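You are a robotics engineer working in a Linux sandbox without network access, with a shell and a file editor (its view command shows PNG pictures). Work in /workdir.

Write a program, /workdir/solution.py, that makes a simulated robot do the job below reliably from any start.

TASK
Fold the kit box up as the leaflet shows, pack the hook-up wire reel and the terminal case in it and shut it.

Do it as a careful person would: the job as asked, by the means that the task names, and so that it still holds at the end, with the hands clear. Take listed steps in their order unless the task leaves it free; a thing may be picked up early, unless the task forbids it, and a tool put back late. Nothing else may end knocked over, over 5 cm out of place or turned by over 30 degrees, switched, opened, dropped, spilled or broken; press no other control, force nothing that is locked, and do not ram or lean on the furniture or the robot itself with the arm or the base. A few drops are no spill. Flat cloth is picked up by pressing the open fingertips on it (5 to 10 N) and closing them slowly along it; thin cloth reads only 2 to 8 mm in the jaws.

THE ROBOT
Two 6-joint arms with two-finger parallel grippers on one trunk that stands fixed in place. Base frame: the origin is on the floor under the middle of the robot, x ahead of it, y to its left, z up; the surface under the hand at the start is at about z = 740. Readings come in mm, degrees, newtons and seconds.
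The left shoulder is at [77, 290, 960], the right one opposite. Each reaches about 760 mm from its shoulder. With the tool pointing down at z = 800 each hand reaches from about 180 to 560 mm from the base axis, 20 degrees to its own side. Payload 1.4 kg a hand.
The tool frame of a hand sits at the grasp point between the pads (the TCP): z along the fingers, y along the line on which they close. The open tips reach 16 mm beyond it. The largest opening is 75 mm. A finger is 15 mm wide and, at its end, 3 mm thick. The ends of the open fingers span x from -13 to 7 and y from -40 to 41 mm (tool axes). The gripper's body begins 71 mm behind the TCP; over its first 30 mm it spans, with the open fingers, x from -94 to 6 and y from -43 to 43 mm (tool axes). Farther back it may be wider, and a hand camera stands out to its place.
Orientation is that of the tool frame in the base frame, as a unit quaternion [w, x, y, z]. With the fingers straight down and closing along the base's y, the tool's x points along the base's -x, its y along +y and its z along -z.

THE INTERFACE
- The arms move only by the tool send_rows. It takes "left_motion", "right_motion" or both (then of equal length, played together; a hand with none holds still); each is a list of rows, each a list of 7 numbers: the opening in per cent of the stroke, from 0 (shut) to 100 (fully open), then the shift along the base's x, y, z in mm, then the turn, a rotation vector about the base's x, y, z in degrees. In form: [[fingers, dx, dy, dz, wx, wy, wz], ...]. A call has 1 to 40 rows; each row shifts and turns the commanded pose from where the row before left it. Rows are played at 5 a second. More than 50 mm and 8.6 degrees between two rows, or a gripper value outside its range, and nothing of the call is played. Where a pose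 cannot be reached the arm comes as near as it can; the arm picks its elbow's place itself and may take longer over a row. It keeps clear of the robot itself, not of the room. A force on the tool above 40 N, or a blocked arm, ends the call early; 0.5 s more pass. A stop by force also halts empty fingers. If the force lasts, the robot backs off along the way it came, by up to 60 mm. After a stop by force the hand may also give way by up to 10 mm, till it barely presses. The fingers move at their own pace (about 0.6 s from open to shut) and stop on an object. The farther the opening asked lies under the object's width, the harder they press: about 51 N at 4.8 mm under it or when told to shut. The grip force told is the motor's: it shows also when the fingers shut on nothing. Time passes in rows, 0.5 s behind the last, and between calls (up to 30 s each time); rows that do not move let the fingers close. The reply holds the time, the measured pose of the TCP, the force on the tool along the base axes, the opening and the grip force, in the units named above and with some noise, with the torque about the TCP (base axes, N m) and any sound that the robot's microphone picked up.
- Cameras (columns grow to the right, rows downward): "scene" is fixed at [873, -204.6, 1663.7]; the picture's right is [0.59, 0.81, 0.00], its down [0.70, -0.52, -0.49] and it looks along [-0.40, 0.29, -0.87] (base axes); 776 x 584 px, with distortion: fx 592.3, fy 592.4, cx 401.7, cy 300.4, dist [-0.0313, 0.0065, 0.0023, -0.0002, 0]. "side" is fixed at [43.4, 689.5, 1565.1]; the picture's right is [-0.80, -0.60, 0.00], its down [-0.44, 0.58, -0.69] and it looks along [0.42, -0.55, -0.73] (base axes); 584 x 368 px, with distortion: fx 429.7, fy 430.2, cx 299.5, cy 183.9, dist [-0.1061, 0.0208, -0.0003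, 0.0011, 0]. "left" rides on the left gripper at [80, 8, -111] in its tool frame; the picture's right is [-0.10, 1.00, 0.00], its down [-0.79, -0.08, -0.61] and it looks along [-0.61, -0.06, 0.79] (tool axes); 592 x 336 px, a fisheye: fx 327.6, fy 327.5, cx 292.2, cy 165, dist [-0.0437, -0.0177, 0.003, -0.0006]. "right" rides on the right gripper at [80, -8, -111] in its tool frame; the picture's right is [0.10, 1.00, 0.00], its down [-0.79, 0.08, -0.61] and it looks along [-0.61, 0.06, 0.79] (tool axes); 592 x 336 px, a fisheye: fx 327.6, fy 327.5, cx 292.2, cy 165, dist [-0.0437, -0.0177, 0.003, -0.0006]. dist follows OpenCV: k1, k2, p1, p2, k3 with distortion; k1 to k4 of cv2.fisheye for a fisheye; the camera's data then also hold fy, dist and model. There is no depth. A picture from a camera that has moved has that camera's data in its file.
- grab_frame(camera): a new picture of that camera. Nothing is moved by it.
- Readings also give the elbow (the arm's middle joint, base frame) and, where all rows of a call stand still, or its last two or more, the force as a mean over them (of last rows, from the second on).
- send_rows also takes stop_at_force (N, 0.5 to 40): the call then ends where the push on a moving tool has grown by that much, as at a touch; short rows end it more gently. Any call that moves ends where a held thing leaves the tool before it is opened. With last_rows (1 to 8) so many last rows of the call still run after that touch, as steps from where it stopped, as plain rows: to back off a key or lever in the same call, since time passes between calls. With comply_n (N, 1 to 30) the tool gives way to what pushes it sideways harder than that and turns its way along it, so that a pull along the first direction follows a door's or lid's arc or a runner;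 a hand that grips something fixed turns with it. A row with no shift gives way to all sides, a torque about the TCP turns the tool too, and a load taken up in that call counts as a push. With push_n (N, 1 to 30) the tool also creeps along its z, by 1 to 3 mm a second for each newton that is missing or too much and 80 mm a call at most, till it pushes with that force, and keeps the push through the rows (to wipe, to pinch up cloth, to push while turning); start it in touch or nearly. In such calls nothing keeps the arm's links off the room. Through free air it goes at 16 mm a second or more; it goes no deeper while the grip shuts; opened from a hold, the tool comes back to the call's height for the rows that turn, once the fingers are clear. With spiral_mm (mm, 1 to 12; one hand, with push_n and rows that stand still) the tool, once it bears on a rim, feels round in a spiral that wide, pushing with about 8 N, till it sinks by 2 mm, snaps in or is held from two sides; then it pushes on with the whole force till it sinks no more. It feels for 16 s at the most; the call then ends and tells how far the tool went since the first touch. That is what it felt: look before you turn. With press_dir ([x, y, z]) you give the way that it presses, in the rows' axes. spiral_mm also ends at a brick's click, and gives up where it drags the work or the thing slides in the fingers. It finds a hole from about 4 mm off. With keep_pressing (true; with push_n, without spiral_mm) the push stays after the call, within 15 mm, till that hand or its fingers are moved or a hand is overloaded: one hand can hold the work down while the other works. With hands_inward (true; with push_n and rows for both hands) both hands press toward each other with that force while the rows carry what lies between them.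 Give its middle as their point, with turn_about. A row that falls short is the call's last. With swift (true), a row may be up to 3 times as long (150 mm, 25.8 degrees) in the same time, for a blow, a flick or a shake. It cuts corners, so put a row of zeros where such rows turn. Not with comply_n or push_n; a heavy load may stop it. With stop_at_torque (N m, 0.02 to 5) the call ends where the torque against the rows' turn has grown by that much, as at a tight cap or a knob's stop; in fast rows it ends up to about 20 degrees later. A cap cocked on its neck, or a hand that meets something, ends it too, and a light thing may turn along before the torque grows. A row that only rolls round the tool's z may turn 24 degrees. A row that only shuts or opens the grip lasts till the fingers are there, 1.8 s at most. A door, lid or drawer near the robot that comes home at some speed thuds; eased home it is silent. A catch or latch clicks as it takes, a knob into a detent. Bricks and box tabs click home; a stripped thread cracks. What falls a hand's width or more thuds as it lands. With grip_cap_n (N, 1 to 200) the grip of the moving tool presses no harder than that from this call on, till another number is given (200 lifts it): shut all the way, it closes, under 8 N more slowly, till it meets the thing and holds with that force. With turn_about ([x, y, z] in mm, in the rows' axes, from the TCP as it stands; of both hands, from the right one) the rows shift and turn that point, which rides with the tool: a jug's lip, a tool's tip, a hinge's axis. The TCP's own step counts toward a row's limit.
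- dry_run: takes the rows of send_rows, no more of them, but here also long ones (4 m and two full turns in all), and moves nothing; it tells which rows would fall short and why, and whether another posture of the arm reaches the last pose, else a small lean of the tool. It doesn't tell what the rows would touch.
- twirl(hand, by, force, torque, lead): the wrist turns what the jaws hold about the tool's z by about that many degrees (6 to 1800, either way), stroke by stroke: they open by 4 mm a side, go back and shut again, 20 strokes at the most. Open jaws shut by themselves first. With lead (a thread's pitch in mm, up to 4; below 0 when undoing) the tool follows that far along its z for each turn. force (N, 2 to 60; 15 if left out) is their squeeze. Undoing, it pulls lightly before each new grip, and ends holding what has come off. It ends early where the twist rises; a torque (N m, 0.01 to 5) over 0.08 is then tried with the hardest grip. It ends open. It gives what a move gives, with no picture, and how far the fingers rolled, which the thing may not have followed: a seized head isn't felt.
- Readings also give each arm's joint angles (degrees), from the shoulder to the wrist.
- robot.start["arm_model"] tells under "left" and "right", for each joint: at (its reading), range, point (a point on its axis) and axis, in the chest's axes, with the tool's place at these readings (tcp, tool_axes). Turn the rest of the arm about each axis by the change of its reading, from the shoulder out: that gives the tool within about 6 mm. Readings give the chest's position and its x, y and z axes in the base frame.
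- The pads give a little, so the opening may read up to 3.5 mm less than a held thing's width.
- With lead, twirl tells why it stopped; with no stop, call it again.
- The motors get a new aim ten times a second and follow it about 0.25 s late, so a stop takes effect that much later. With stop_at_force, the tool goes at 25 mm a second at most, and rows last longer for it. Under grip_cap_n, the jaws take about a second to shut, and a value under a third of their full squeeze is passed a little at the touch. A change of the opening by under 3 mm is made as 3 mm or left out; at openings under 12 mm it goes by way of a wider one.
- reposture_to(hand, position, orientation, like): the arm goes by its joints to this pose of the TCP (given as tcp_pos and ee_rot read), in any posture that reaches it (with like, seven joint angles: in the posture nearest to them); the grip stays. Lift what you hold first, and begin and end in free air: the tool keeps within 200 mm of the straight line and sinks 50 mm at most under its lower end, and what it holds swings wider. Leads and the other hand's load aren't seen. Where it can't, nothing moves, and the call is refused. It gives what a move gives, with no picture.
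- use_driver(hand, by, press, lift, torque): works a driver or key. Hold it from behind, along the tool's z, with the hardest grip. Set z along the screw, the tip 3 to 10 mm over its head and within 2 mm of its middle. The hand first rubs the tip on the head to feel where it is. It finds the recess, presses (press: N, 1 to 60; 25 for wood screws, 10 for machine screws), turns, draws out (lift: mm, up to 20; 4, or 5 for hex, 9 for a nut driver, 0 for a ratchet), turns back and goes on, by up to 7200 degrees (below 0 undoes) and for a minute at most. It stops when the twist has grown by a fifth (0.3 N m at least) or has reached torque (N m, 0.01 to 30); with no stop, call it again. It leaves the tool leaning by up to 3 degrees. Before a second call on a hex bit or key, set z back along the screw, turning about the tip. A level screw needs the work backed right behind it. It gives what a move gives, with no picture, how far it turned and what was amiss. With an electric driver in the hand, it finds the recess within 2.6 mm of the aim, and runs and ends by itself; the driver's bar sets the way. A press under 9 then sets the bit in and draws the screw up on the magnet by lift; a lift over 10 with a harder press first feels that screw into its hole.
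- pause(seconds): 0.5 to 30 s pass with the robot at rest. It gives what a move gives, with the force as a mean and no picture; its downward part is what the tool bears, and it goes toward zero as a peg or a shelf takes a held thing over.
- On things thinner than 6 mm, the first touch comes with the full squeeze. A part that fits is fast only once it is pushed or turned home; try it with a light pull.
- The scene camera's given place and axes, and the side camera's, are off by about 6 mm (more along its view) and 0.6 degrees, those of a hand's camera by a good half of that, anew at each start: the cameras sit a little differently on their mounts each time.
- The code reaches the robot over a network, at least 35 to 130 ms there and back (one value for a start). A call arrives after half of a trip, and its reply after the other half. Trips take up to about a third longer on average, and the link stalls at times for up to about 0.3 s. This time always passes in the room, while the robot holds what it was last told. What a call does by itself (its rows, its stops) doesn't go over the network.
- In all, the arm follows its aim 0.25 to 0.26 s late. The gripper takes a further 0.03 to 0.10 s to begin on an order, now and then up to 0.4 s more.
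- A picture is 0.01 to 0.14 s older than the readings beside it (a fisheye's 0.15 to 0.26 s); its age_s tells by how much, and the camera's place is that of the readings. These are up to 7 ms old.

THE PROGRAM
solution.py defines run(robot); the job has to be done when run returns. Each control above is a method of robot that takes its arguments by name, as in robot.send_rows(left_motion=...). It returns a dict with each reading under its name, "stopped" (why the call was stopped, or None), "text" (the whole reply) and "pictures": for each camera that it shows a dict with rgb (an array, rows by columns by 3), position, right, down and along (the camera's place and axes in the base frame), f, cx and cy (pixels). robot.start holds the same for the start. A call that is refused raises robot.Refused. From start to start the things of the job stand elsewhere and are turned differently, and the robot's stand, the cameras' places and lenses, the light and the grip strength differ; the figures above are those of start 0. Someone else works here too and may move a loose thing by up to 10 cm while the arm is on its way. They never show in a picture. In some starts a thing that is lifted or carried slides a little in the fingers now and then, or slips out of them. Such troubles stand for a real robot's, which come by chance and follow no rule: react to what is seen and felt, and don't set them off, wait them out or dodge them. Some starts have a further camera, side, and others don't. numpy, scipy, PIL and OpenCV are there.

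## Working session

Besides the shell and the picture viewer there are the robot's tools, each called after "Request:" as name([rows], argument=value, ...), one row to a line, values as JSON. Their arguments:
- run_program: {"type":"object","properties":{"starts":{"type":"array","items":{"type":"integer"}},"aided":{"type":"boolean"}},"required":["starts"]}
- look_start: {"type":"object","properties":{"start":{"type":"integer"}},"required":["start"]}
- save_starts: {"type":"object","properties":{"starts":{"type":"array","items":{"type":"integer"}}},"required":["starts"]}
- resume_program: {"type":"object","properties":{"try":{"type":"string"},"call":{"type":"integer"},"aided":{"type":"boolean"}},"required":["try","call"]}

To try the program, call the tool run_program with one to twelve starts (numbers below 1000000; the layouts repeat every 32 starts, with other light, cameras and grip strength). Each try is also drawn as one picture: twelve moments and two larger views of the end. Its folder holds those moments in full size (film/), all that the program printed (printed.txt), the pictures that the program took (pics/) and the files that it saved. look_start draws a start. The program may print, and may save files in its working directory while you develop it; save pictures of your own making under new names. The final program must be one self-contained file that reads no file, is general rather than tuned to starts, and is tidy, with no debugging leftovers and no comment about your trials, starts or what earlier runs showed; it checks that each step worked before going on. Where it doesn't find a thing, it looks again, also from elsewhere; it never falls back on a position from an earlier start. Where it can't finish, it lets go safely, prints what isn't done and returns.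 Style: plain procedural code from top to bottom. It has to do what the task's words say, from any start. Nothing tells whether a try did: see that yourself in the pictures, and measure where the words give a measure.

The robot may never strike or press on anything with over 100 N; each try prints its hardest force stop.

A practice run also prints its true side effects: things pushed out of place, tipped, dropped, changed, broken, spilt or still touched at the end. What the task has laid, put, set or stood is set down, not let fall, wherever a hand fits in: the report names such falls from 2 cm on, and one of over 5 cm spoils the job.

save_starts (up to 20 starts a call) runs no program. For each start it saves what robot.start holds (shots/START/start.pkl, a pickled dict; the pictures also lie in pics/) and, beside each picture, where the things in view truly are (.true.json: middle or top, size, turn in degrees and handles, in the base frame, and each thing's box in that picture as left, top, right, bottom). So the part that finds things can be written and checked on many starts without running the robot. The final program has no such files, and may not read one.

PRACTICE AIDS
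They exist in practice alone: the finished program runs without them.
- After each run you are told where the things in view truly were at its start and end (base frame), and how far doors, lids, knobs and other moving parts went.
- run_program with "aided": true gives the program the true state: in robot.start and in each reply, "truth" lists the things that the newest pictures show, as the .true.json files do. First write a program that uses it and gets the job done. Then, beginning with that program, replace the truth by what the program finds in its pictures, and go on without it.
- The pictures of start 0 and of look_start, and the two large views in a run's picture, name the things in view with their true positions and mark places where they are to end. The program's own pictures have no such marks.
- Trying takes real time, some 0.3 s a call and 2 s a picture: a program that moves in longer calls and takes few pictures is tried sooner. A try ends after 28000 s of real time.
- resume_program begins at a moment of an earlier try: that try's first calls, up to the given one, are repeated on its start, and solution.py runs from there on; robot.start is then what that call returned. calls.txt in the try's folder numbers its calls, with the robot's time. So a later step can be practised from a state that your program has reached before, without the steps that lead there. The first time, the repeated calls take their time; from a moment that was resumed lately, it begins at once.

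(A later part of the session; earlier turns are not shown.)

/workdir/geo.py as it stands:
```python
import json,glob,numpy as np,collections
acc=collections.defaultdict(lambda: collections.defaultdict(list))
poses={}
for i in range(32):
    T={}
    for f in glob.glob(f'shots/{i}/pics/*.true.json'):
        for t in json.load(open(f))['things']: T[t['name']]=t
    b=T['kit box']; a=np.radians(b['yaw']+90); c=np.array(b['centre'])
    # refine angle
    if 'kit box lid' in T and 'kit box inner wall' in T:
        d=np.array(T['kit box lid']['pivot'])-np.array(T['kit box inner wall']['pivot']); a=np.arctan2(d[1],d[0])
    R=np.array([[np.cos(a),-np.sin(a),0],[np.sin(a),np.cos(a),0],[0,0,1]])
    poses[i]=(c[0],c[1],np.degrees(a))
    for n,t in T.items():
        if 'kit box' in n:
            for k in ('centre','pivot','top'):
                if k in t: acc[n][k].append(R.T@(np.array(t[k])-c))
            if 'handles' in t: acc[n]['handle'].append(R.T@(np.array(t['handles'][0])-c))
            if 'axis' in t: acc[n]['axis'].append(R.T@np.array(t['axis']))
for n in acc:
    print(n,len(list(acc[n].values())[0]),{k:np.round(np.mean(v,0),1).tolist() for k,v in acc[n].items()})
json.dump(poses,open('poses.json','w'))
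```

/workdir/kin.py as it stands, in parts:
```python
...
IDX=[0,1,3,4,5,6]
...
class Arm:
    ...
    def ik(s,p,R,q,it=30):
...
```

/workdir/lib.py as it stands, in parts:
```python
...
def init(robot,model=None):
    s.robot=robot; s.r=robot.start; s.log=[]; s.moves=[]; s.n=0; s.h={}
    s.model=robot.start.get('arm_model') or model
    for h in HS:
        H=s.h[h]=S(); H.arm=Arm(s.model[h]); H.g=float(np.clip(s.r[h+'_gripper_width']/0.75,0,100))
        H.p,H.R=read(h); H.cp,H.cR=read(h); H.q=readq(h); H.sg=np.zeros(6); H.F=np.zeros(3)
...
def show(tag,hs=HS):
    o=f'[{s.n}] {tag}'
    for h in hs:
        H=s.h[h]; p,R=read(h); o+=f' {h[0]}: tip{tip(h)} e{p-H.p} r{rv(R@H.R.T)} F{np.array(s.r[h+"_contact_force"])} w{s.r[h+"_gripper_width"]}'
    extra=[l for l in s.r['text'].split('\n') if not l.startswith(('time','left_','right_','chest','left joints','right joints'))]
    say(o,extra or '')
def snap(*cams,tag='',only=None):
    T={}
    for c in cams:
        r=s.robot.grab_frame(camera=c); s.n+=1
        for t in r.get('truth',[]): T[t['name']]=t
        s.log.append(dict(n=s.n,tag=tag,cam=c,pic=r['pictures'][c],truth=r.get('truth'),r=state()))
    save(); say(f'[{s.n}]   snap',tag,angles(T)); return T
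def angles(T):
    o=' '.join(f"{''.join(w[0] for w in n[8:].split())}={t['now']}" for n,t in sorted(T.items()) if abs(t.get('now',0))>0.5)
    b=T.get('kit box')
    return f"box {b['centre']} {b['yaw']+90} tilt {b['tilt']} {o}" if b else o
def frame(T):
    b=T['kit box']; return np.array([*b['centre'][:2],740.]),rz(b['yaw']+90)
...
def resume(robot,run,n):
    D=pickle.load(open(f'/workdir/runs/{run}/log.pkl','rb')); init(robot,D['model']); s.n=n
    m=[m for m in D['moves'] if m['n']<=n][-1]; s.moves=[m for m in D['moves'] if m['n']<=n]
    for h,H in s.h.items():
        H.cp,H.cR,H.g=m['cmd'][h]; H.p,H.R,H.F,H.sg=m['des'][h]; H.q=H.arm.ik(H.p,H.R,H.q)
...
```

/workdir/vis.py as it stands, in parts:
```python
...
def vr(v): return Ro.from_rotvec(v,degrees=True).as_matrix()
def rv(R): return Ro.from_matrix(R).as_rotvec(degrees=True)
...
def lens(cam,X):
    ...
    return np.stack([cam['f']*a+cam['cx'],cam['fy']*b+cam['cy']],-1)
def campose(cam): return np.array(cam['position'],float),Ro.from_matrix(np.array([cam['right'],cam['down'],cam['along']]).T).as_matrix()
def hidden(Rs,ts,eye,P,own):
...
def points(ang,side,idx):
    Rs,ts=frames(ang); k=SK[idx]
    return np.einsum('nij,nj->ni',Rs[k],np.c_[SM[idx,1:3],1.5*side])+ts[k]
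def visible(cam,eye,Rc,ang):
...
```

View /workdir/v/a.png

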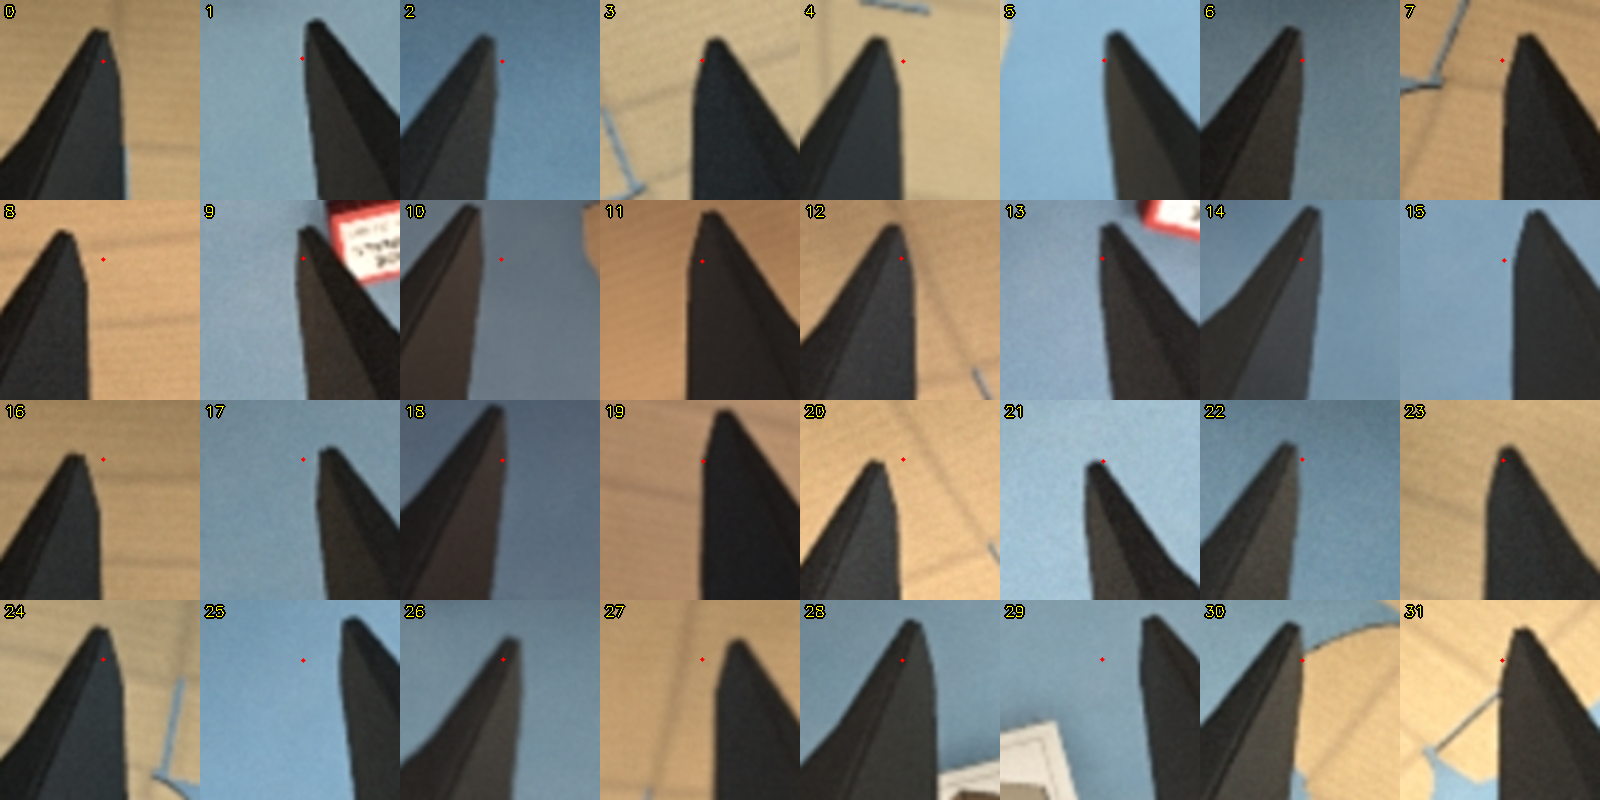

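```bash
cd /workdir; cat > g3.py <<'E'
import pickle,cv2,numpy as np
from vis import *; from lib import q2R
from scipy.optimize import least_squares
np.set_printoptions(precision=2,suppress=True,linewidth=200)
def apex(cam,px):
    x0,y0=np.int32(px)-[35,28]
    V=cv2.resize(cam['rgb'][y0:y0+70,x0:x0+70].max(2).astype(np.float32),None,fx=4,fy=4,interpolation=cv2.INTER_LINEAR)
    lo=np.percentile(V[180:],8); hi=np.median(V[:100])
    n,L,st,_=cv2.connectedComponentsWithStats(np.uint8(V<(lo+hi)/2))
    k=1+np.argmax(st[1:,4]); ys,xs=np.nonzero(L==k); top=ys<ys.min()+12
    return np.array([x0+(xs[top].mean()+.5)/4-.5,y0+(ys[top].mean()+.5)/4-.5]),hi/lo
out={}
for h in ('left','right'):
  A=[]
  for st in range(32):
    D=pickle.load(open(f'shots/{st}/start.pkl','rb'))
    cam=D['pictures'][h]; e,Rc=campose(cam); p=np.array(D[h+'_tcp_pos']); R=q2R(D[h+'_ee_rot'])
    ce=R.T@(e-p); cR=R.T@Rc; a=[]
    for y in (-38.5,38.5):
        px=lens(cam,(np.array([3,y,16])-ce)@cR); m,c=apex(cam,px); a+=list(m)
    A.append(a+list(ce)+list(rv(cR)))
  A=np.array(A); out[h]=A; print(h,A.mean(0),A.std(0),np.median(A,0)); print(np.c_[A[:,:2]-A[:,:2].mean(0),(A[:,2:4]-A[:,:2])-(A[:,2:4]-A[:,:2]).mean(0)].T)
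def res(x):
    r=[]
    for h,A in out.items():
        m=A.mean(0); r+=list(lens(cam,(np.array([[x[0],-x[1],x[2]],[x[0],x[1],x[2]]])-m[4:7])@vr(m[7:])).ravel()-m[:4])
    return np.r_[r,(x[2]-16)*3]
s=least_squares(res,[3,38.5,16]); print(s.x,s.fun)
E
python3 g3.py
```

```text
left [ 207.64  133.84  379.48  118.43   80.54    7.9  -110.72  -28.43  -31.37   91.76] [5.06 5.23 6.55 6.6  0.4  0.29 0.27 0.08 0.08 0.07] [ 208.62  133.81  378.99  119.43   80.54    7.91 -110.76  -28.41  -31.37   91.77]
[[  4.23   0.28  -4.18   1.46  -3.21  -0.8   -2.39   1.82  -9.1    7.08   3.3    3.87   2.09  -0.87  -6.95   3.22  -4.15   1.85   1.68   4.38  -4.03  -5.22   1.41  -5.62   4.44  -5.11  -2.08   0.54
    9.77  10.03 -12.31   4.56]
 [ -1.5   -0.6   -4.57  -0.27   2.4   -4.55   1.44  -1.59   0.2    6.68  -4.86  -6.41  -2.14   6.15   3.02  -1.9    9.33   0.66  -2.53   1.18  11.68   4.49   0.43  -4.57  -1.29  -9.58   9.15 -12.79
   -4.59   2.17   3.88   0.89]
 [ -5.36  -6.3   10.61  -1.99   1.14   2.64   1.94  -3.15   3.69  -7.41  -7.38  -5.19  -6.11  17.98  -3.41  -3.25   7.01  -0.4   -2.86   1.86  -5.01   1.7   -1.58   0.33   6.35   5.06  -3.97   9.97
    2.05  -4.9   -2.22  -1.83]
 [  0.12   1.51  -0.52   1.88   0.45   0.65   0.84   2.66   0.44   1.97   0.93   0.81   2.03 -27.57   0.3    1.49   0.04   0.74   1.59   0.19   1.64   0.62   0.96   1.68  -0.86  -1.6    1.16   1.02
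    0.73   1.88   0.74   1.47]]
right [ 206.8   119.65  376.88  133.96   80.53   -7.84 -110.48  -30.57  -27.72   81.13] [6.03 4.62 6.05 4.83 0.48 0.43 0.25 0.07 0.07 0.07] [ 207.32  119.8   378.12  133.46   80.46   -7.86 -110.51  -30.55  -27.72   81.14]
[[  5.77  -4.55  -2.     6.33   4.82   1.87   0.22  -6.97  -9.49   5.19  -7.09 -17.88  -1.61   6.21   6.13  -4.38  -3.3   -3.     1.51   6.16   7.73  -4.26  -1.98   3.94  -5.84   0.83   6.1    8.51
    2.31   6.24   0.13  -7.66]
 [ -4.4    5.92   2.16  -5.85  -9.16   3.17   0.11   0.19   1.62  -5.64  -6.87  -0.79   6.82   6.68  -7.1    0.46  -1.09  -4.18  -6.57   2.92  -2.32   8.63   4.67  -2.82  -0.32   4.43   3.84   5.2
    3.85   1.21  -1.6   -3.16]
 [ -4.23  -0.13   1.4   -1.46  -1.01   1.88   2.25  -1.41  -3.26  -4.2    3.9    5.54   9.78   3.55  -1.61   0.17  -2.12  -0.59  -0.01   1.56  -0.19   3.02  -3.24   1.26  -7.53   4.34  -0.04  -5.91
    0.57  -6.9    0.78   3.84]
 [ -0.78   1.14  -0.59   0.15   0.76   0.89   0.98  -0.5   -0.05  -0.32  -0.06   0.1    1.16   0.43  -0.06  -1.24  -0.33  -0.81   0.16  -0.28   1.19   0.98  -0.32   1.45  -3.91  -0.67  -0.77   0.15
    0.72  -0.09   0.62  -0.08]]
[ 5.33 39.65 16.04] [-0.77 -0.27 -1.68  0.85 -0.33 -0.09  0.75 -0.18  0.12]
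```

```bash
cd /workdir; cat an5.py; cat > g4.py <<'E'
import pickle,numpy as np
from kin import *; from lib import q2R
np.set_printoptions(precision=2,suppress=True,linewidth=200)
for run in ('010_start0','010_start19'):
  D=pickle.load(open(f'runs/{run}/log.pkl','rb'))
  for h in ('left','right'):
    A=Arm(D['model'][h]); E=[];G=[];last=None;T=[]
    for m in D['moves']:
        p,R,F,sg=m['des'][h]
        if last is not None and np.linalg.norm(p-last)<1: continue
        last=p
        if np.abs(F).max()>0 or p[2]<790: continue
        r=m['r']; q=A.ik(np.array(r[h+'_tcp_pos']),q2R(r[h+'_ee_rot']),np.radians(np.array(r[h+'_joint angles'])[IDX]))
        qc=A.ik(*m['cmd'][h][:2],q); E.append(np.degrees(qc-q)); G.append(sg); T.append(np.degrees(q)-np.array(r[h+'_joint angles'])[IDX])
    E=np.array(E);G=np.array(G); out=[]
    for j in range(6):
        M=np.c_[G[:,j],np.ones(len(G))]; x=np.linalg.lstsq(M,E[:,j],rcond=None)[0]; out.append([*x,(E[:,j]-M@x).std()])
    print(run,h,len(E)); print(np.array(out).T, np.array(T).mean(0),np.array(T).std(0))
print(np.load('calx.npy')[60:78].reshape(3,6))
print(D['model']['left'])
E
python3 g4.py
```

```text
import pickle,sys,json
from vis import *; from kin import Arm,IDX; from lib import q2R,TIP
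from scipy.optimize import least_squares
np.set_printoptions(precision=2,suppress=True,linewidth=200)
out=pickle.load(open('fit.pkl','rb')); PO=json.load(open('poses.json'))
def grav(P,A,p):
    hand=0.5*(P[5]+p); M=[(1.0,.5*(P[1]+P[2]),1),(1.2,.5*(P[2]+P[3]),2),(.4,P[3],2),(.4,P[4],3),(.9,hand,5)]
    return np.array([sum(m*9.81e-3*A[i]@np.cross(c-P[i],[0,0,-1]) for m,c,k in M if k>=i) for i in range(6)])
data=[]
for ri,(run,o) in enumerate(out.items()):
    D=pickle.load(open(run+'/log.pkl','rb')); x,y,a=PO[run.split('start')[1]]
    for hi,h in enumerate(('left','right')):
        arm=Arm(D['model'][h])
        for k,(L,e,R,I) in enumerate([k for k in o if k[0]['cam']==h]):
            r=L['r']; p=np.array(r[h+'_tcp_pos']); Rt=q2R(r[h+'_ee_rot']); q=arm.ik(p,Rt,np.radians(np.array(r[h+'_joint angles'])[IDX]))
            _,_,J,P,A=arm.fk(q,True); e0,R0=campose(L['pic']); m=[m for m in D['moves'] if m['n']<=L['n']][-1]
            qc=arm.ik(*m['cmd'][h][:2],q)
            data.append(dict(ri=ri,hi=hi,k=k,arm=arm,q=q,g=grav(P,A,p),ce=Rt.T@(e0-p),cR=Rt.T@R0,e=e,R=R,A=I['A'],good=(abs(I['e'])<1).sum()/max(1,len(I['e'])),box=(x,y,a),sg=m['des'][h][3],p=p,Rt=Rt,dq=np.degrees(qc-q),tag=L['tag']))
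pickle.dump(data,open('cal.pkl','wb'))
def pred(d,x,mode):
    b=x[d['ri']*3:d['ri']*3+3]; a=x[6+12*(d['ri']*2+d['hi']):][:12]; G=x[54:60]*mode[0]; K=x[60:66]*mode[1]; C=x[66:72]*mode[2]
    p,R,_=d['arm'].fk(d['q']+np.radians(a[:6]+G*d['g']-K*d['sg']+C*np.tanh(d['g']/0.1)))
    e=p+R@(d['ce']+a[6:9]); Rc=R@vr(a[9:12])@d['cR']; B=rz(d['box'][2]+b[2]); c=np.r_[d['box'][:2]+b[:2],740]
    return B.T@(e-c),B.T@Rc
use=[d for d in data if d['k']<23 and d['good']>0.8]; print(len(use))
def err(d,x,mode):
    e,R=pred(d,x,mode); return np.r_[d['e']-e,rv(d['R']@R.T)]
for d in data: d['W']=np.linalg.cholesky(np.linalg.inv(np.linalg.inv(d['A'])*4+np.diag([.5,.5,.5,.15,.15,.15])**2)).T
pri=np.r_[[.3,.3,.2]*2,[3]*6,[3]*3,[.4]*3,[3]*6,[3]*3,[.4]*3,[3]*6,[3]*3,[.4]*3,[3]*6,[3]*3,[.4]*3,[3]*6,[1]*6,[1]*6]
for mode in ((0,0,0),(1,0,0),(1,1,0),(1,1,1)):
    r=least_squares(lambda x: np.r_[np.concatenate([d['W']@err(d,x,mode) for d in use]),x/pri],np.zeros(72),loss='soft_l1',f_scale=2,max_nfev=8); x=r.x
    E=[]
    for d in use:
        v=err(d,x,mode); tip=d['R']@d['cR'].T@(TIP-d['ce']); E.append(np.r_[v[:3]+np.cross(np.radians(v[3:]),tip),v[3:]])
    print(mode,'cost',round(r.cost),'tip err sd',np.std(E,0),'\n G',x[54:60],'K',x[60:66],'C',x[66:72])
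    if mode==(1,1,1): print(x[:6]);print(x[6:54].reshape(4,12))
np.save('calx.npy',x)
010_start0 left 24
[[ 0.28  0.85  0.45  0.42  0.44  0.44]
 [ 0.01 -0.07 -0.24  0.04  0.03 -0.06]
 [ 0.07  0.2   0.23  0.22  0.17  0.14]] [-0.01  0.02 -0.02  0.01 -0.03 -0.01] [0.04 0.08 0.14 0.11 0.04 0.06]
010_start0 right 24
[[ 0.27  0.61  0.37  0.28  0.41  0.46]
 [-0.07 -0.03  0.15 -0.14 -0.07 -0.03]
 [ 0.09  0.19  0.51  0.28  0.2   0.14]] [ 0.   -0.   -0.    0.01  0.01  0.  ] [0.04 0.07 0.1  0.1  0.05 0.06]
010_start19 left 24
[[ 0.26  0.96  0.61  0.56  0.34  0.42]
 [ 0.06 -0.09 -0.11  0.07  0.03  0.06]
 [ 0.1   0.27  0.49  0.37  0.18  0.15]] [-0.02 -0.02  0.04 -0.03 -0.01 -0.01] [0.04 0.06 0.1  0.09 0.06 0.06]
010_start19 right 24
[[ 0.19  0.93  0.55  0.44  0.46  0.47]
 [ 0.09  0.   -0.28  0.02  0.03  0.03]
 [ 0.14  0.35  0.59  0.39  0.17  0.12]] [-0.01  0.01 -0.04  0.03  0.   -0.01] [0.04 0.07 0.13 0.1  0.06 0.05]
[[ 0.   -0.01 -0.06 -0.14 -0.17 -0.12]
 [ 0.19  0.05  0.01  0.71 -0.15 -0.  ]
 [ 0.17  0.01 -0.01 -0.1  -0.02 -0.02]]
{'at': [42.14, 13.06, 0.0, 89.11, 77.43, 90.42, 42.05], 'range': [[-148.0, 173.0], [-88.0, 118.0], [0.0, 0.0], [2.0, 175.0], [-88.0, 88.0], [2.0, 178.0], [-118.0, 118.0]], 'point': [[60.0, 300.0, -40.9], [74.8, 286.6, 0.0], [74.8, 286.6, 0.0], [119.1, 246.5, 257.2], [306.0, 77.4, 264.2], [335.7, 50.5, 190.4], [306.8, 77.1, 154.9]], 'axis': [[0.0, 0.0, -1.0], [0.6709, 0.7415, 0.0], [0.0, 0.0, 0.0], [0.6709, 0.7415, 0.0], [0.6709, 0.7415, 0.0], [0.7415, -0.6709, 0.0069], [-0.0101, -0.0009, 1.0]], 'slides': [False, False, False, False, False, False, False], 'tcp': [264.1, 77.2, 23.4], 'tool_axes': [[-1.0, 0.0015, -0.0101], [0.0014, 1.0, 0.0009], [0.0101, 0.0009, -1.0]]}
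```

```bash
cd /workdir; mkdir -p old; mv an?.py g?.py geo.py cal.pkl fit.pkl calx.npy old/; cp lib.py vis.py kin.py old/
cat > core.py <<'E'
from types import SimpleNamespace

import cv2
import numpy as np
from scipy.spatial.transform import Rotation

S = SimpleNamespace()
LEFT, RIGHT = 1, -1
NAME = {LEFT: "left", RIGHT: "right"}
TABLE = 740.0
RAD = np.pi / 180


class GiveUp(Exception):
    pass


# ---------------------------------------------------------------- geometry

def vec(*a):
    return np.array(a, float)


def unit(a):
    return np.asarray(a, float) / np.linalg.norm(a)


def turn(degrees):
    return Rotation.from_rotvec(np.asarray(degrees, float) * RAD).as_matrix()


def turn_of(R):
    return Rotation.from_matrix(R).as_rotvec() / RAD


def rx(a):
    return turn([a, 0, 0])


def ry(a):
    return turn([0, a, 0])


def rz(a):
    return turn([0, 0, a])


def cos(a):
    return np.cos(a * RAD)


def sin(a):
    return np.sin(a * RAD)


DOWN = np.diag([-1.0, 1.0, -1.0])
TIP = vec(0, 0, 16)
APEX = vec(5.3, 39.4, 16)

# ---------------------------------------------------------------- the blank


def mirrored(outline):
    return [(u, -v) for u, v in outline[::-1]]


def whole(half):
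    return half + mirrored(half)


SIDE = [(63.3, 81.5), (63.3, 129.4), (-63.3, 129.4), (-63.3, 81.5)]
FRONT_EAR = [(-63.3, 127.4), (-103, 127.4), (-122.3, 117.4), (-122.3, 84.2), (-63.3, 84.2)]
BACK_EAR = [(63.3, 84.2), (118.8, 84.2), (118.8, 117), (99, 127.4), (63.3, 127.4)]
WING = [(231, 77), (216.3, 116.9), (166, 116.9), (143, 105.2), (127.6, 92.7), (120.2, 77)]
INNER = [(-121.5, 78), (-166, 75.4), (-166, 62), (-169, 61), (-169, 29), (-166, 28)]
SLOT = [(-62.2, 26.2), (-62.2, 62.8), (-57.6, 62.8), (-57.6, 26.2)]
# panel: parent, point on the crease, axis of the crease, outline, numbers of its cut edges
PANELS = {
    "base": (None, (0, 0), (1, 0), whole([(66.6, 81.5), (-66.6, 81.5)]), []),
    "left side": ("base", (0, 81.5), (1, 0), SIDE, [1]),
    "right side": ("base", (0, -81.5), (-1, 0), mirrored(SIDE), [1]),
    "left front ear": ("left side", (-63.3, 0), (0, 1), FRONT_EAR, [0, 1, 2, 3]),
    "right front ear": ("right side", (-63.3, 0), (0, 1), mirrored(FRONT_EAR), [0, 1, 2, 3]),
    "left back ear": ("left side", (63.3, 0), (0, -1), BACK_EAR, [0, 1, 2, 3]),
    "right back ear": ("right side", (63.3, 0), (0, -1), mirrored(BACK_EAR), [0, 1, 2, 3]),
    "front wall": ("base", (-66.6, 0), (0, 1), whole([(-66.6, 82), (-114.6, 82)]), [0, 2]),
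    "wall top": ("front wall", (-114.6, 0), (0, 1), whole([(-114.6, 78), (-121.5, 78)]), [0, 2]),
    "inner wall": ("wall top", (-121.5, 0), (0, 1), whole(INNER), [0, 1, 3, 5, 7, 9, 10]),
    "back wall": ("base", (66.6, 0), (0, -1), whole([(114.5, 81), (66.6, 81)]), [0, 2]),
    "lid": ("back wall", (114.5, 0), (0, -1), whole([(237.6, 77), (114.5, 77)]), []),
    "left lid wing": ("lid", (0, 77), (1, 0), WING, [0, 1, 2, 3, 4]),
    "right lid wing": ("lid", (0, -77), (-1, 0), mirrored(WING), [0, 1, 2, 3, 4]),
    "lid flap": ("lid", (237.6, 0), (0, -1), whole([(277.5, 61), (237.6, 72)]), [0, 2, 3]),
}
PARTS = list(PANELS)


def edge_samples():
    """Points along the cut edges: panel, u, v and the edge's direction."""
    rows = []
    for k, (_, _, _, outline, cut) in enumerate(PANELS.values()):
        edges = [(outline[i], outline[(i + 1) % len(outline)]) for i in cut]
        if k == 0:
            edges = [(s[i], s[(i + 1) % 4]) for s in (SLOT, mirrored(SLOT)) for i in range(4)]
        for a, b in edges:
            a, d = vec(*a), vec(*b) - a
            length = np.linalg.norm(d)
            n = max(1, int((length - 2) / 4))
            rows += [[k, *(a + unit(d) * (1 + (length - 2) * (i + 0.5) / n)), *unit(d)] for i in range(n)]
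    return np.array(rows)


def half_planes(outline):
    p = cv2.convexHull(np.float32(outline))[:, 0]
    d = np.roll(p, -1, 0) - p
    n = np.c_[d[:, 1], -d[:, 0]] / np.linalg.norm(d, axis=1)[:, None]
    return np.c_[n, (n * p).sum(1)]


def creases_above(part):
    return [] if part == "base" else [part] + creases_above(PANELS[part][0])


SAMPLES = edge_samples()
OWNER = SAMPLES[:, 0].astype(int)
HULLS = [half_planes(p[3]) for p in PANELS.values()]
CARRIES = np.array([[a in creases_above(b) for a in PARTS] for b in PARTS])
CREASE_AT = np.array([[*p[1], 0.0] for p in PANELS.values()])
CREASE_AXIS = np.array([[*p[2], 0.0] for p in PANELS.values()])


def panel_frames(angles):
    """Rotation and origin of every panel in the box's frame."""
    folds = turn(CREASE_AXIS * angles[:, None])
    Rs, ts = [np.eye(3)], [vec(0, 0, 1.5)]
    for k in range(1, len(PARTS)):
        up = PARTS.index(PANELS[PARTS[k]][0])
        ts.append(ts[up] + Rs[up] @ (CREASE_AT[k] - folds[k] @ CREASE_AT[k]))
        Rs.append(Rs[up] @ folds[k])
    return np.array(Rs), np.array(ts)


# ---------------------------------------------------------------- what is believed
# One Kalman state: for each arm its joint offsets, its stand's shift and its camera's
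# mount; then the box's place and turn; then the angle of every crease.

ARM = {LEFT: 0, RIGHT: 15}
BOX = slice(30, 33)
FOLD = slice(33, 33 + len(PARTS))
ARM_SPREAD = [0.7, 0.7, 0.7, 3, 3, 3, 8, 8, 8, 2.5, 2.5, 2.5, 0.35, 0.35, 0.35]


def fold(part):
    return S.x[FOLD][PARTS.index(part)]


def believe(index, value, spread):
    S.x[index] = value
    S.P[index, :] = S.P[:, index] = 0
    S.P[index, index] = spread ** 2


def expect(part, angle, spread):
    believe(FOLD.start + PARTS.index(part), angle, spread)


def doubt_box(mm, degrees):
    S.P[BOX, BOX] += np.diag([mm, mm, degrees]) ** 2


def box_frame(x=None):
    cx, cy, yaw = (S.x if x is None else x)[BOX]
    return vec(cx, cy, TABLE), rz(yaw)


# ---------------------------------------------------------------- the arms

JOINTS = [0, 1, 3, 4, 5, 6]
STIFFNESS = vec(70, 70, 70, 10, 11, 10) * RAD
FLEX = vec(0.15, 0.05, 0.02, 0.75, 0, 0)
FRICTION = vec(0.25, 0.85, 0.5, 0.42, 0.41, 0.45)
BACKLASH = vec(0.17, 0, 0, 0, 0, 0)


def joint_frames(h, q):
    """TCP, tool axes, and each joint's point and axis, for joint angles in degrees."""
    arm = S.arm[h]
    R, t, points, axes = np.eye(3), np.zeros(3), [], []
    for point, axis, Q in zip(arm.points, arm.axes, turn(arm.axes * (q - arm.at)[:, None])):
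        points.append(R @ point + t)
        axes.append(R @ axis)
        t, R = t + R @ (point - Q @ point), R @ Q
    return R @ arm.tcp + t, R @ arm.tool, np.array(points), np.array(axes)


def forward(h, q):
    """Pose of the point between the fingertips, and its Jacobian (mm and degrees by degrees)."""
    p, R, points, axes = joint_frames(h, q)
    p = p + R @ TIP
    return p, R, np.vstack([np.cross(axes, p - points).T * RAD, axes.T])


def inverse(h, p, R, q):
    """Joint angles near q for a pose of the fingertips, and how far they miss it."""
    scale = vec(1, 1, 1, 5, 5, 5)
    for _ in range(30):
        p0, R0, J = forward(h, q)
        miss = np.r_[p - p0, turn_of(R @ R0.T)] * scale
        if np.abs(miss).max() < 0.005:
            break
        J = J * scale[:, None]
        step = np.linalg.solve(J.T @ J + 0.002 * np.eye(6), J.T @ miss)
        q = q + step * min(1, 20 / np.abs(step).max())
    return q, np.linalg.norm(miss)


def read_pose(h):
    w, x, y, z = S.reply[NAME[h] + "_ee_rot"]
    R = Rotation.from_quat([x, y, z, w]).as_matrix()
    return vec(*S.reply[NAME[h] + "_tcp_pos"]) + R @ TIP, R


def read_joints(h):
    return inverse(h, *read_pose(h), vec(*S.reply[NAME[h] + "_joint angles"])[JOINTS])[0]


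def true_pose(h, q, x=None):
    """Where the fingertips really are when the motors read q."""
    x = (S.x if x is None else x)[ARM[h]:]
    p, R, _ = forward(h, q + x[:6] - S.arm[h].slack)
    return p + x[6:9], R


def width_of(h):
    return S.reply[NAME[h] + "_gripper_width"]


def take_readings(h):
    """Makes the measured pose the wanted one, as the robot does after a stop."""
    arm = S.arm[h]
    arm.q, arm.sent = read_joints(h), read_pose(h)
    arm.wrench, arm.slack = np.zeros(6), np.zeros(6)


def set_up(robot):
    S.robot, S.reply, S.arm = robot, robot.start, {}
    S.x = np.zeros(FOLD.stop)
    S.P = np.diag(np.r_[ARM_SPREAD, ARM_SPREAD, 10, 10, 3, np.full(len(PARTS), 0.01)] ** 2)
    chest = vec(*robot.start["chest position"])
    for h, name in NAME.items():
        model = robot.start["arm_model"][name]
        axes = np.array(model["axis"])[JOINTS]
        S.arm[h] = SimpleNamespace(
            at=vec(*model["at"])[JOINTS], range=np.array(model["range"])[JOINTS],
            points=np.array(model["point"])[JOINTS] + chest, axes=axes / np.linalg.norm(axes, axis=1)[:, None],
            tcp=vec(*model["tcp"]) + chest, tool=Rotation.from_matrix(np.array(model["tool_axes"]).T).as_matrix(),
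            width=min(75.0, width_of(h)), heading=np.zeros(6), seen_at=np.zeros(6))
        take_readings(h)


def way(point, R, width, force=(0, 0, 0), finger=0, torque=(0, 0, 0), side=LEFT, frame=None):
    """A waypoint, given in the box's frame and mirrored for side=RIGHT.

    point is the middle between the fingertips, or the tip of finger +1 or -1; force acts there."""
    origin, B = frame or box_frame()
    M = np.diag([1.0, side, 1.0])
    lever = R @ vec(0, finger * width / 2, 0)
    torque = np.cross(lever / 1000, force) + torque
    return (origin + B @ M @ (point - lever), B @ M @ R @ M, width,
            np.r_[B @ M @ force, side * B @ M @ torque])


ROOM = (np.zeros(3), np.eye(3))


def here(h):
    arm = S.arm[h]
    return (*true_pose(h, arm.q), arm.width, arm.wrench)


def rows_to(h, p, R, width, wrench):
    """Rows that aim the soft joints past a pose by their friction and by the load they are to bear."""
    arm, x = S.arm[h], S.x[ARM[h]:]
    before = arm.q + x[:6] - arm.slack
    q, miss = inverse(h, p - x[6:9], R, before)
    if miss > 2 or np.any(q - x[:6] < arm.range[:, 0] - 3) or np.any(q - x[:6] > arm.range[:, 1] + 3):
        raise GiveUp(f"the {NAME[h]} hand can't reach {p.round()}")
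    J = forward(h, q)[2]
    torque = J[:3].T @ wrench[:3] / RAD / 1000 + J[3:].T @ wrench[3:]
    arm.heading = np.clip(arm.heading + (q - before) / 0.1, -1, 1)
    arm.slack = FLEX * torque + BACKLASH * np.tanh((torque + 0.3 * arm.heading) / 0.1)
    arm.q, arm.width, arm.wrench = q - x[:6] + arm.slack, width, wrench
    p, R, _ = forward(h, arm.q + FRICTION * arm.heading + torque / STIFFNESS)
    shift = p - R @ TIP - (arm.sent[0] - arm.sent[1] @ TIP)
    row = np.r_[width / 0.75, shift, turn_of(R @ arm.sent[1].T)]
    arm.sent = p, R
    return row


def move(paths, speed=25, spin=6, ramp=4, rest=0, **options):
    """Moves one hand or both along waypoints; speed, spin and ramp are mm, degrees and N a row."""
    rows = {h: [] for h in paths}
    for goals in zip(*paths.values()):
        legs = {h: (here(h), goal) for h, goal in zip(paths, goals)}
        n = max(int(np.ceil(max(np.linalg.norm(b[0] - a[0]) / speed, np.linalg.norm(turn_of(b[1] @ a[1].T)) / spin,
                                np.linalg.norm(b[3][:3] - a[3][:3]) / ramp, 1e-3))) for a, b in legs.values())
        for t in np.arange(1, n + 1) / n:
            step = {h: rows_to(h, a[0] + (b[0] - a[0]) * t, turn(turn_of(b[1] @ a[1].T) * t) @ a[1],
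                               a[2] + (b[2] - a[2]) * t, a[3] + (b[3] - a[3]) * t) for h, (a, b) in legs.items()}
            parts = 1 + int(max(max(np.linalg.norm(r[1:4]) / 48, np.linalg.norm(r[4:]) / 8.3) for r in step.values()))
            for h, r in step.items():
                rows[h] += [[float(np.clip(r[0], 0, 100)), *(r[1:] / parts).tolist()]] * parts
    for h in paths:
        rows[h] += [rows[h][-1][:1] + [0.0] * 6] * rest
    for first in range(0, len(next(iter(rows.values()))), 40):
        S.reply = S.robot.send_rows(**{NAME[h] + "_motion": r[first:first + 40] for h, r in rows.items()}, **options)
        if S.reply["stopped"]:
            for h in paths:
                take_readings(h)
            return False
    return True


def lag(h):
    """How far the fingertips are from where they are wanted, in the box's frame."""
    return box_frame()[1].T @ (true_pose(h, read_joints(h))[0] - here(h)[0])


# ---------------------------------------------------------------- seeing

def lens(cam, X):
    x, y, z = X[..., 0], X[..., 1], X[..., 2]
    k = cam["dist"]
    if cam["model"] == "fisheye":
        r = np.hypot(x, y) + 1e-9
        th = np.minimum(np.arctan2(r, z), 1.4)
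        d = th * np.polyval([k[3], k[2], k[1], k[0], 1], th * th) / r
        a, b = x * d, y * d
    else:
        x, y = x / z, y / z
        r2 = x * x + y * y
        s = np.polyval([k[4], k[1], k[0], 1], r2)
        a = x * s + 2 * k[2] * x * y + k[3] * (r2 + 2 * x * x)
        b = y * s + k[2] * (r2 + 2 * y * y) + 2 * k[3] * x * y
    return np.stack([cam["f"] * a + cam["cx"], cam["fy"] * b + cam["cy"]], -1)


def picture(source):
    """A new picture of a hand's camera or of a fixed one."""
    name = NAME.get(source, source)
    cam = dict(S.robot.grab_frame(camera=name)["pictures"][name], hand=source if source in NAME else None)
    cam["eye"] = vec(*cam["position"])
    cam["axes"] = Rotation.from_matrix(np.array([cam["right"], cam["down"], cam["along"]]).T).as_matrix()
    cam["soft"] = cv2.GaussianBlur(cam["rgb"].astype(np.float32), (0, 0), 0.7)
    if cam["hand"]:
        p, R = read_pose(source)
        cam.update(q=read_joints(source), mount=(R.T @ (cam["eye"] - p), R.T @ cam["axes"]), width=width_of(source))
    return cam


def mount_of(cam, x):
    x = x[ARM[cam["hand"]]:]
    return cam["mount"][0] + x[9:12], turn(x[12:15]) @ cam["mount"][1]


def camera_in_room(cam, x):
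    if not cam["hand"]:
        return cam["eye"], cam["axes"]
    p, R = true_pose(cam["hand"], cam["q"], x)
    eye, axes = mount_of(cam, x)
    return p + R @ eye, R @ axes


def camera_in_box(cam, x):
    (origin, B), (eye, axes) = box_frame(x), camera_in_room(cam, x)
    return B.T @ (eye - origin), B.T @ axes


def find_fingertips(cam):
    """Fixes a hand camera's mount by the two open fingertips, seen against the card."""
    def predict(x):
        eye, axes = mount_of(cam, x)
        return lens(cam, (np.array([APEX * [1, -1, 1], APEX]) - TIP - eye) @ axes).ravel()

    seen = []
    for px in predict(S.x).reshape(2, 2):
        x0, y0 = np.int32(px) - [35, 28]
        light = cv2.resize(cam["soft"][y0:y0 + 70, x0:x0 + 70].max(2), None, fx=4, fy=4)
        dark, bright = np.percentile(light[180:], 8), np.median(light[:100])
        _, labels, stats, _ = cv2.connectedComponentsWithStats(np.uint8(light < (dark + bright) / 2))
        if bright < 1.7 * dark or len(stats) < 2:
            return False
        ys, xs = np.nonzero(labels == 1 + np.argmax(stats[1:, 4]))
        top = ys < ys.min() + 12
        seen += [x0 + xs[top].mean() / 4 - 0.375, y0 + ys[top].mean() / 4 - 0.375]
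    miss = seen - predict(S.x)
    H = np.array([predict(S.x + 0.1 * e) - predict(S.x) for e in np.eye(len(S.x))]).T / 0.1
    spread = H @ S.P @ H.T + 0.8 ** 2 * np.eye(4)
    if miss @ np.linalg.solve(spread, miss) > 25:
        return False
    gain = S.P @ H.T @ np.linalg.inv(spread)
    S.x, S.P = S.x + gain @ miss, S.P - gain @ H @ S.P
    return True


def covered(Rs, ts, eye, P, own):
    """Which points have another panel in front of them, and which have one behind them."""
    front, behind = np.zeros(len(P), bool), np.zeros(len(P), bool)
    for k, hull in enumerate(HULLS):
        e = Rs[k].T @ (eye - ts[k])
        D = (P - ts[k]) @ Rs[k] - e
        t = (np.sign(e[2]) * 1.5 - e[2]) / np.where(abs(D[:, 2]) < 1e-6, 1e-6, D[:, 2])
        hit = (((e[:2] + D[:, :2] * t[:, None]) @ hull[:, :2].T - hull[:, 2]).max(1) < 0.5) & (own != k) & (t > 0)
        front |= hit & (t < 0.99)
        behind |= hit & (t > 1.01)
    return front, behind


def edges_in_view(cam, eye, axes, angles):
    """The edge samples that a camera should show, with their pixels and outward normals."""
    Rs, ts = panel_frames(angles)
    R = Rs[OWNER]
    face = np.sign(((eye - ts[OWNER]) * R[:, :, 2]).sum(1))
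    local = np.c_[SAMPLES[:, 1:3], 1.5 * face]
    P = np.einsum("nij,nj->ni", R, local) + ts[OWNER]
    along = np.einsum("nij,nj->ni", R[:, :, :2], SAMPLES[:, 3:5])
    px = lens(cam, (P - eye) @ axes)
    d = lens(cam, (P + along - eye) @ axes) - px
    out = lens(cam, (P + np.cross(along, R[:, :, 2]) - eye) @ axes) - px
    normal = np.c_[d[:, 1], -d[:, 0]] / (np.linalg.norm(d, axis=1)[:, None] + 1e-9)
    normal *= np.sign((normal * out).sum(1))[:, None]
    sight = (eye - P) / np.linalg.norm(eye - P, axis=1)[:, None]
    front, behind = covered(Rs, ts, eye, P, OWNER)
    ok = ~front & np.all((px > 3) & (px < vec(*cam["rgb"].shape[1::-1]) - 4), axis=1)
    ok &= (abs((sight * R[:, :, 2]).sum(1)) > 0.15) & (((P - eye) @ axes)[:, 2] > 20)
    return SimpleNamespace(owner=OWNER[ok], local=local[ok], px=px[ok], normal=normal[ok], on_card=behind[ok])


def seek_edges(cam, view, reach):
    """Searches along each normal for the card's edge; gives where it is and whether it was found."""
    steps = np.arange(-reach - 5, reach + 6)
    X = np.float32(view.px[:, None] + view.normal[:, None] * steps[None, :, None])
    across = np.float32(view.normal[:, ::-1] * [1, -1])[:, None]
    red, green, blue = np.moveaxis(sum(
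        cv2.remap(cam["soft"], X + across * j, None, cv2.INTER_LINEAR, borderMode=cv2.BORDER_REPLICATE)
        for j in (-1, 0, 1)) / 3, 2, 0)
    warm = (red - blue) / (red + blue + 10)
    card = (warm > 0.11) & (warm < 0.5) & (green > blue) & (green > 0.66 * red) & (red > 45)
    finger = (warm < 0.11) & (warm > -0.07) & (red + green + blue < 200)
    tone = red - 0.4 * blue

    def at(A, j):
        return A[:, 5 + j:len(steps) - 5 + j]

    drop = (at(tone, -1) - at(tone, 1)) / (at(tone, -3) + 15)
    drop = np.where(view.on_card[:, None], np.maximum(drop, -0.7 * drop), drop)
    drop = drop * (at(card, -3) & ~(at(finger, 3) & at(finger, 5)))
    best = np.argmax(drop * np.exp(-0.5 * (steps[5:-5] / (0.9 * reach)) ** 2), 1)
    i, j = np.arange(len(best)), np.clip(best, 1, 2 * reach - 1)
    a, b, c = drop[i, j - 1], drop[i, j], drop[i, j + 1]
    offset = j - reach + np.clip(0.5 * (a - c) / np.minimum(a - 2 * b + c, -1e-6), -1, 1)
    return view.px + view.normal * offset[:, None], (b > 0.12) & (best == j)


def fit_box(cam, reaches=(12, 8, 5, 3, 3), wobble=1.0):
    """Fits the box's edges in a picture. Gives the new state, its covariance and the edges that match."""
    n = len(S.x)
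    prior = np.zeros((n + 6, n + 6))
    prior[:n, :n] = S.P
    prior[n:, n:] = np.diag(np.repeat([0.4, 0.08] if cam["hand"] else [6, 0.6], 3) * wobble) ** 2
    weight0, x0 = np.linalg.inv(prior), np.r_[S.x, np.zeros(6)]

    def camera(x):
        eye, axes = camera_in_box(cam, x)
        return eye + x[n:n + 3], turn(x[n + 3:]) @ axes

    x, moves = x0.copy(), np.zeros((6, n + 6))
    eye, axes = camera(x)
    for i in [*range(FOLD.start), *range(n, n + 6)]:
        e, a = camera(x + 0.01 * np.eye(n + 6)[i])
        moves[:, i] = np.r_[e - eye, turn_of(a @ axes.T)] / 0.01
    for reach in reaches:
        view = edges_in_view(cam, *camera(x), x[FOLD])
        if len(view.px) < 10:
            return S.x, S.P, view.owner[:0], view.owner
        seen, found = seek_edges(cam, view, reach)
        for _ in range(4):
            (eye, axes), (Rs, ts) = camera(x), panel_frames(x[FOLD])
            P = np.einsum("nij,nj->ni", Rs[view.owner], view.local) + ts[view.owner]
            px = lens(cam, (P - eye) @ axes)
            miss = ((seen - px) * view.normal).sum(1)
            G = np.stack([((lens(cam, (P + 0.1 * e - eye) @ axes) - px) * view.normal).sum(1) for e in np.eye(3)], 1) / 0.1
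            H = -np.c_[G, np.cross(P - eye, G) * RAD] @ moves
            pivots, hinges = np.einsum("kij,kj->ki", Rs, CREASE_AT) + ts, np.einsum("kij,kj->ki", Rs, CREASE_AXIS)
            H[:, FOLD] = (np.cross(P[:, None] - pivots, G[:, None]) * hinges).sum(2) * CARRIES[view.owner] * RAD
            w = found / (1 + (miss / (reach / 4)) ** 2) / (0.4 * reach) ** 2
            weight = weight0 + H.T @ (H * w[:, None])
            x = x + np.linalg.solve(weight, H.T @ (w * miss) + weight0 @ (x0 - x))
    cam["fitted"] = camera(x)
    return x[:n], np.linalg.inv(weight)[:n, :n], view.owner[found & (abs(miss) < 1.5)], view.owner


def look(h, reaches=(12, 8, 5, 3, 3)):
    """Takes a picture with a hand's camera and corrects the state by it."""
    cam, arm, first = picture(h), S.arm[h], ARM[h]
    drift = np.minimum(abs(cam["q"] - arm.seen_at), 40) * vec(0.001, 0.001, 0.001, 0.004, 0.004, 0.004)
    S.P[first:first + 6, first:first + 6] += np.diag(drift ** 2)
    arm.seen_at = cam["q"]
    S.x, S.P, cam["matched"], cam["expected"] = fit_box(cam, reaches, 1 + np.linalg.norm(arm.wrench[:3]) / 4)
    return cam
E
cat > dev.py <<'E'
"""dev harness: logging, checkpoints, truth"""
import pickle,os,sys,time,traceback,copy
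import numpy as np, cv2
import core
from core import *
np.set_printoptions(precision=1,suppress=True,linewidth=250)
D=SimpleNamespace(n=0,truth={},tn={},cams=[],t0=time.time())
def say(*a):
    with open('out.txt','a') as f: print(*a,file=f)
class Proxy:
    def __init__(s,r): s.r=r; s.start=r.start; s.Refused=r.Refused
    def __getattr__(s,k):
        f=getattr(s.r,k)
        def g(**kw):
            r=f(**kw); D.n+=1
            for t in r.get('truth',[]) if k=='grab_frame' else []: D.truth[t['name']]=t; D.tn[t['name']]=D.n
            if k!='grab_frame':
                extra=[l[:260] for l in r['text'].split('\n') if not l.startswith(('time','left_','right_','chest','left joints','right joints','stops so far'))]
                if extra: say(f'[{D.n}] !!',extra)
            return r
        return g
def short(p): return ''.join(w[0] for w in p.split())
def tangles(since=0):
    return {n[8:]:t['now'] for n,t in D.truth.items() if 'now' in t and D.tn[n]>=since}
def tbox():
    b=D.truth['kit box']; return np.array([*b['centre'][:2],b['yaw']+90])
def truth(*cams,tag=''):
    n0=D.n+1
    for c in cams or ('scene',): keep(core.picture(c),tag)
    b=D.truth.get('kit box',{})
    say(f'[{D.n}]   T {tag} box',b.get('centre'),b.get('yaw',0)+90,'tilt',b.get('tilt'),'' if D.tn.get('kit box',0)>=n0 else 'OLD',' '.join(f'{short(k)}={v}' for k,v in sorted(tangles(n0).items()) if abs(v)>0.5))
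def keep(cam,tag):
    c={k:v for k,v in cam.items() if k not in('soft','rgb')}
    D.cams.append(dict(n=D.n,tag=tag,cam=c,x=S.x.copy(),P=S.P.copy(),slack={h:a.slack.copy() for h,a in S.arm.items()},ang=tangles(D.n),truth={k:v for k,v in D.truth.items() if D.tn[k]==D.n},reply={k:v for k,v in S.reply.items() if k not in('pictures','truth','text','arm_model')}))
def show(tag,*hs):
    o=f'[{D.n}] {tag}'; c,B=box_frame()
    for h in hs:
        p,R=true_pose(h,read_joints(h))
        o+=f' {NAME[h][0]}: tip{B.T@(p-c)} lag{lag(h)} r{B.T@turn_of(R@here(h)[1].T)} F{B.T@np.array(S.reply[NAME[h]+"_contact_force"])} w{width_of(h)}'
    say(o)
def use_truth(box=False):
    for p,a in tangles().items(): expect(p,a,0.5)
    if box:
        for i,v in enumerate(tbox()): believe(30+i,v,0.7)
def checkpoint(name):
    st={k:v for k,v in vars(S).items() if k not in('robot','reply')}
    st['reply']={k:v for k,v in S.reply.items() if k not in('pictures','truth')}
    pickle.dump((D.n,st,D.truth,D.tn),open(f'ck_{name}.pkl','wb')); say(f'== checkpoint {name} call {D.n} t={S.reply["time"]} cpu={time.process_time():.0f}')
def run_steps(robot,steps,resume=None,stop=None):
    robot=Proxy(robot); names=[f.__name__ for f in steps]; first=0
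    if resume:
        run,name=resume[:2]; D.n,st,D.truth,D.tn=pickle.load(open(f'/workdir/runs/{run}/ck_{name}.pkl','rb')); vars(S).update(st); S.robot=robot
        first=names.index(resume[2]) if len(resume)>2 else names.index(name)+1
    else:
        set_up(robot)
        for t in robot.start.get('truth',[]): D.truth[t['name']]=t; D.tn[t['name']]=0
    try:
        for f in steps[first:]:
            f(); checkpoint(f.__name__)
            if f.__name__==stop: break
    except Exception: say(traceback.format_exc()[-900:])
    pickle.dump((D.cams,S.arm),open('cams.pkl','wb'))
def draw(cam,eye,axes,angles,s=2):
    im=cv2.resize(cam['rgb'][...,::-1],None,fx=s,fy=s,interpolation=cv2.INTER_CUBIC)
    for p in edges_in_view(cam,eye,axes,angles).px: cv2.circle(im,tuple(np.int32((p+.5)*s*16-8)),18,(0,0,255),-1,shift=4)
    return im
E
cat > solution.py <<'E'
import sys; sys.path.insert(0,'/workdir')
from dev import *
PARK=(260,380,950)
def park(h): return way(vec(*PARK),DOWN,75,side=h,frame=ROOM)
def lk(h,tag='',**kw):
    cam=look(h,**kw); keep(cam,tag); say(f'[{D.n}]   look {NAME[h]} {tag} {len(cam["matched"])}/{len(cam["expected"])} box',S.x[BOX],'true',tbox()); return cam
def survey():
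    use_truth(True)
    for h in (LEFT,RIGHT):
        move({-h:[park(-h)],h:[way(vec(0,0,150),ry(-10)@DOWN,75,side=h)]},speed=35,rest=1)
        cam=lk(h,reaches=(30,20,12,8,5,3,3)); say(find_fingertips(cam))
        for p,R in (((-30,40,90),rx(-20)@rz(-80)),((20,-10,70),ry(-25)@rz(20)),((-40,0,70),rx(-25)@ry(-10)@rz(-30))):
            move({h:[way(vec(*p),R@DOWN,75,side=h)]},speed=35,spin=8,rest=1)
            cam=lk(h); say(find_fingertips(cam))
        say(np.round(S.x[ARM[h]:][:15],2).tolist(),np.round(np.sqrt(np.diag(S.P))[ARM[h]:][:15],2).tolist())
    move({RIGHT:[park(RIGHT)]},speed=35)
def drag():
    h=RIGHT; R=rz(-90)@DOWN
    R=rx(-15)@R
    move({h:[way(vec(0,0,100),R,75,side=h),way(vec(0,0,15),R,75,side=h)]},rest=1); lk(h)
    move({h:[way(vec(0,0,3),R,75,side=h)]},speed=4,rest=1); show('touch',h)
    for F in (4,8):
        move({h:[way(vec(0,0,3),R,75,(0,0,-F),side=h)]},rest=1); show('press',h); lk(h)
        for k in (1,2):
            move({h:[way(vec(-15,-10,3),R,75,(-.4*F,-.25*F,-F),side=h)]},speed=5,rest=1); show('drag',h); doubt_box(10,3); lk(h,reaches=(30,20,12,8,5,3,3))
    move({h:[way(vec(0,0,3),R,75,(0,0,-8),side=h),way(vec(0,0,3),rz(12)@R,75,(0,0,-8),side=h)]},spin=3,rest=1); show('turn',h); doubt_box(10,6); lk(h,reaches=(30,20,12,8,5,3,3))
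    move({h:[way(vec(0,0,3),R,75,side=h),way(vec(0,0,100),R,75,side=h)]},rest=1); doubt_box(3,2); lk(h)
def run(robot):
    run_steps(robot,[survey,drag])
E
python3 -c "
import pickle; D=pickle.load(open('shots/0/start.pkl','rb')); print(D.keys()); print(D['pictures']['left'].keys(), D['pictures']['left']['right'],D['pictures']['left']['position'], D['left_ee_rot'])"
```

```text
dict_keys(['stopped', 'text', 'time', 'left_tcp_pos', 'left_ee_rot', 'left_contact_force', 'left_wrist_torque', 'left_gripper_width', 'left_gripper_force', 'left_joint angles', 'left_elbow', 'right_tcp_pos', 'right_ee_rot', 'right_contact_force', 'right_wrist_torque', 'right_gripper_width', 'right_gripper_force', 'right_joint angles', 'right_elbow', 'chest position', 'chest axes', 'pictures', 'arm_model'])
dict_keys(['position', 'right', 'down', 'along', 'f', 'cx', 'cy', 'fy', 'dist', 'model', 'age_s', 'rgb']) [ 0.102   0.9947 -0.0118] [ 229.8  131.  1063.7] [0.002, 0.003, 1.0, -0.006]
```

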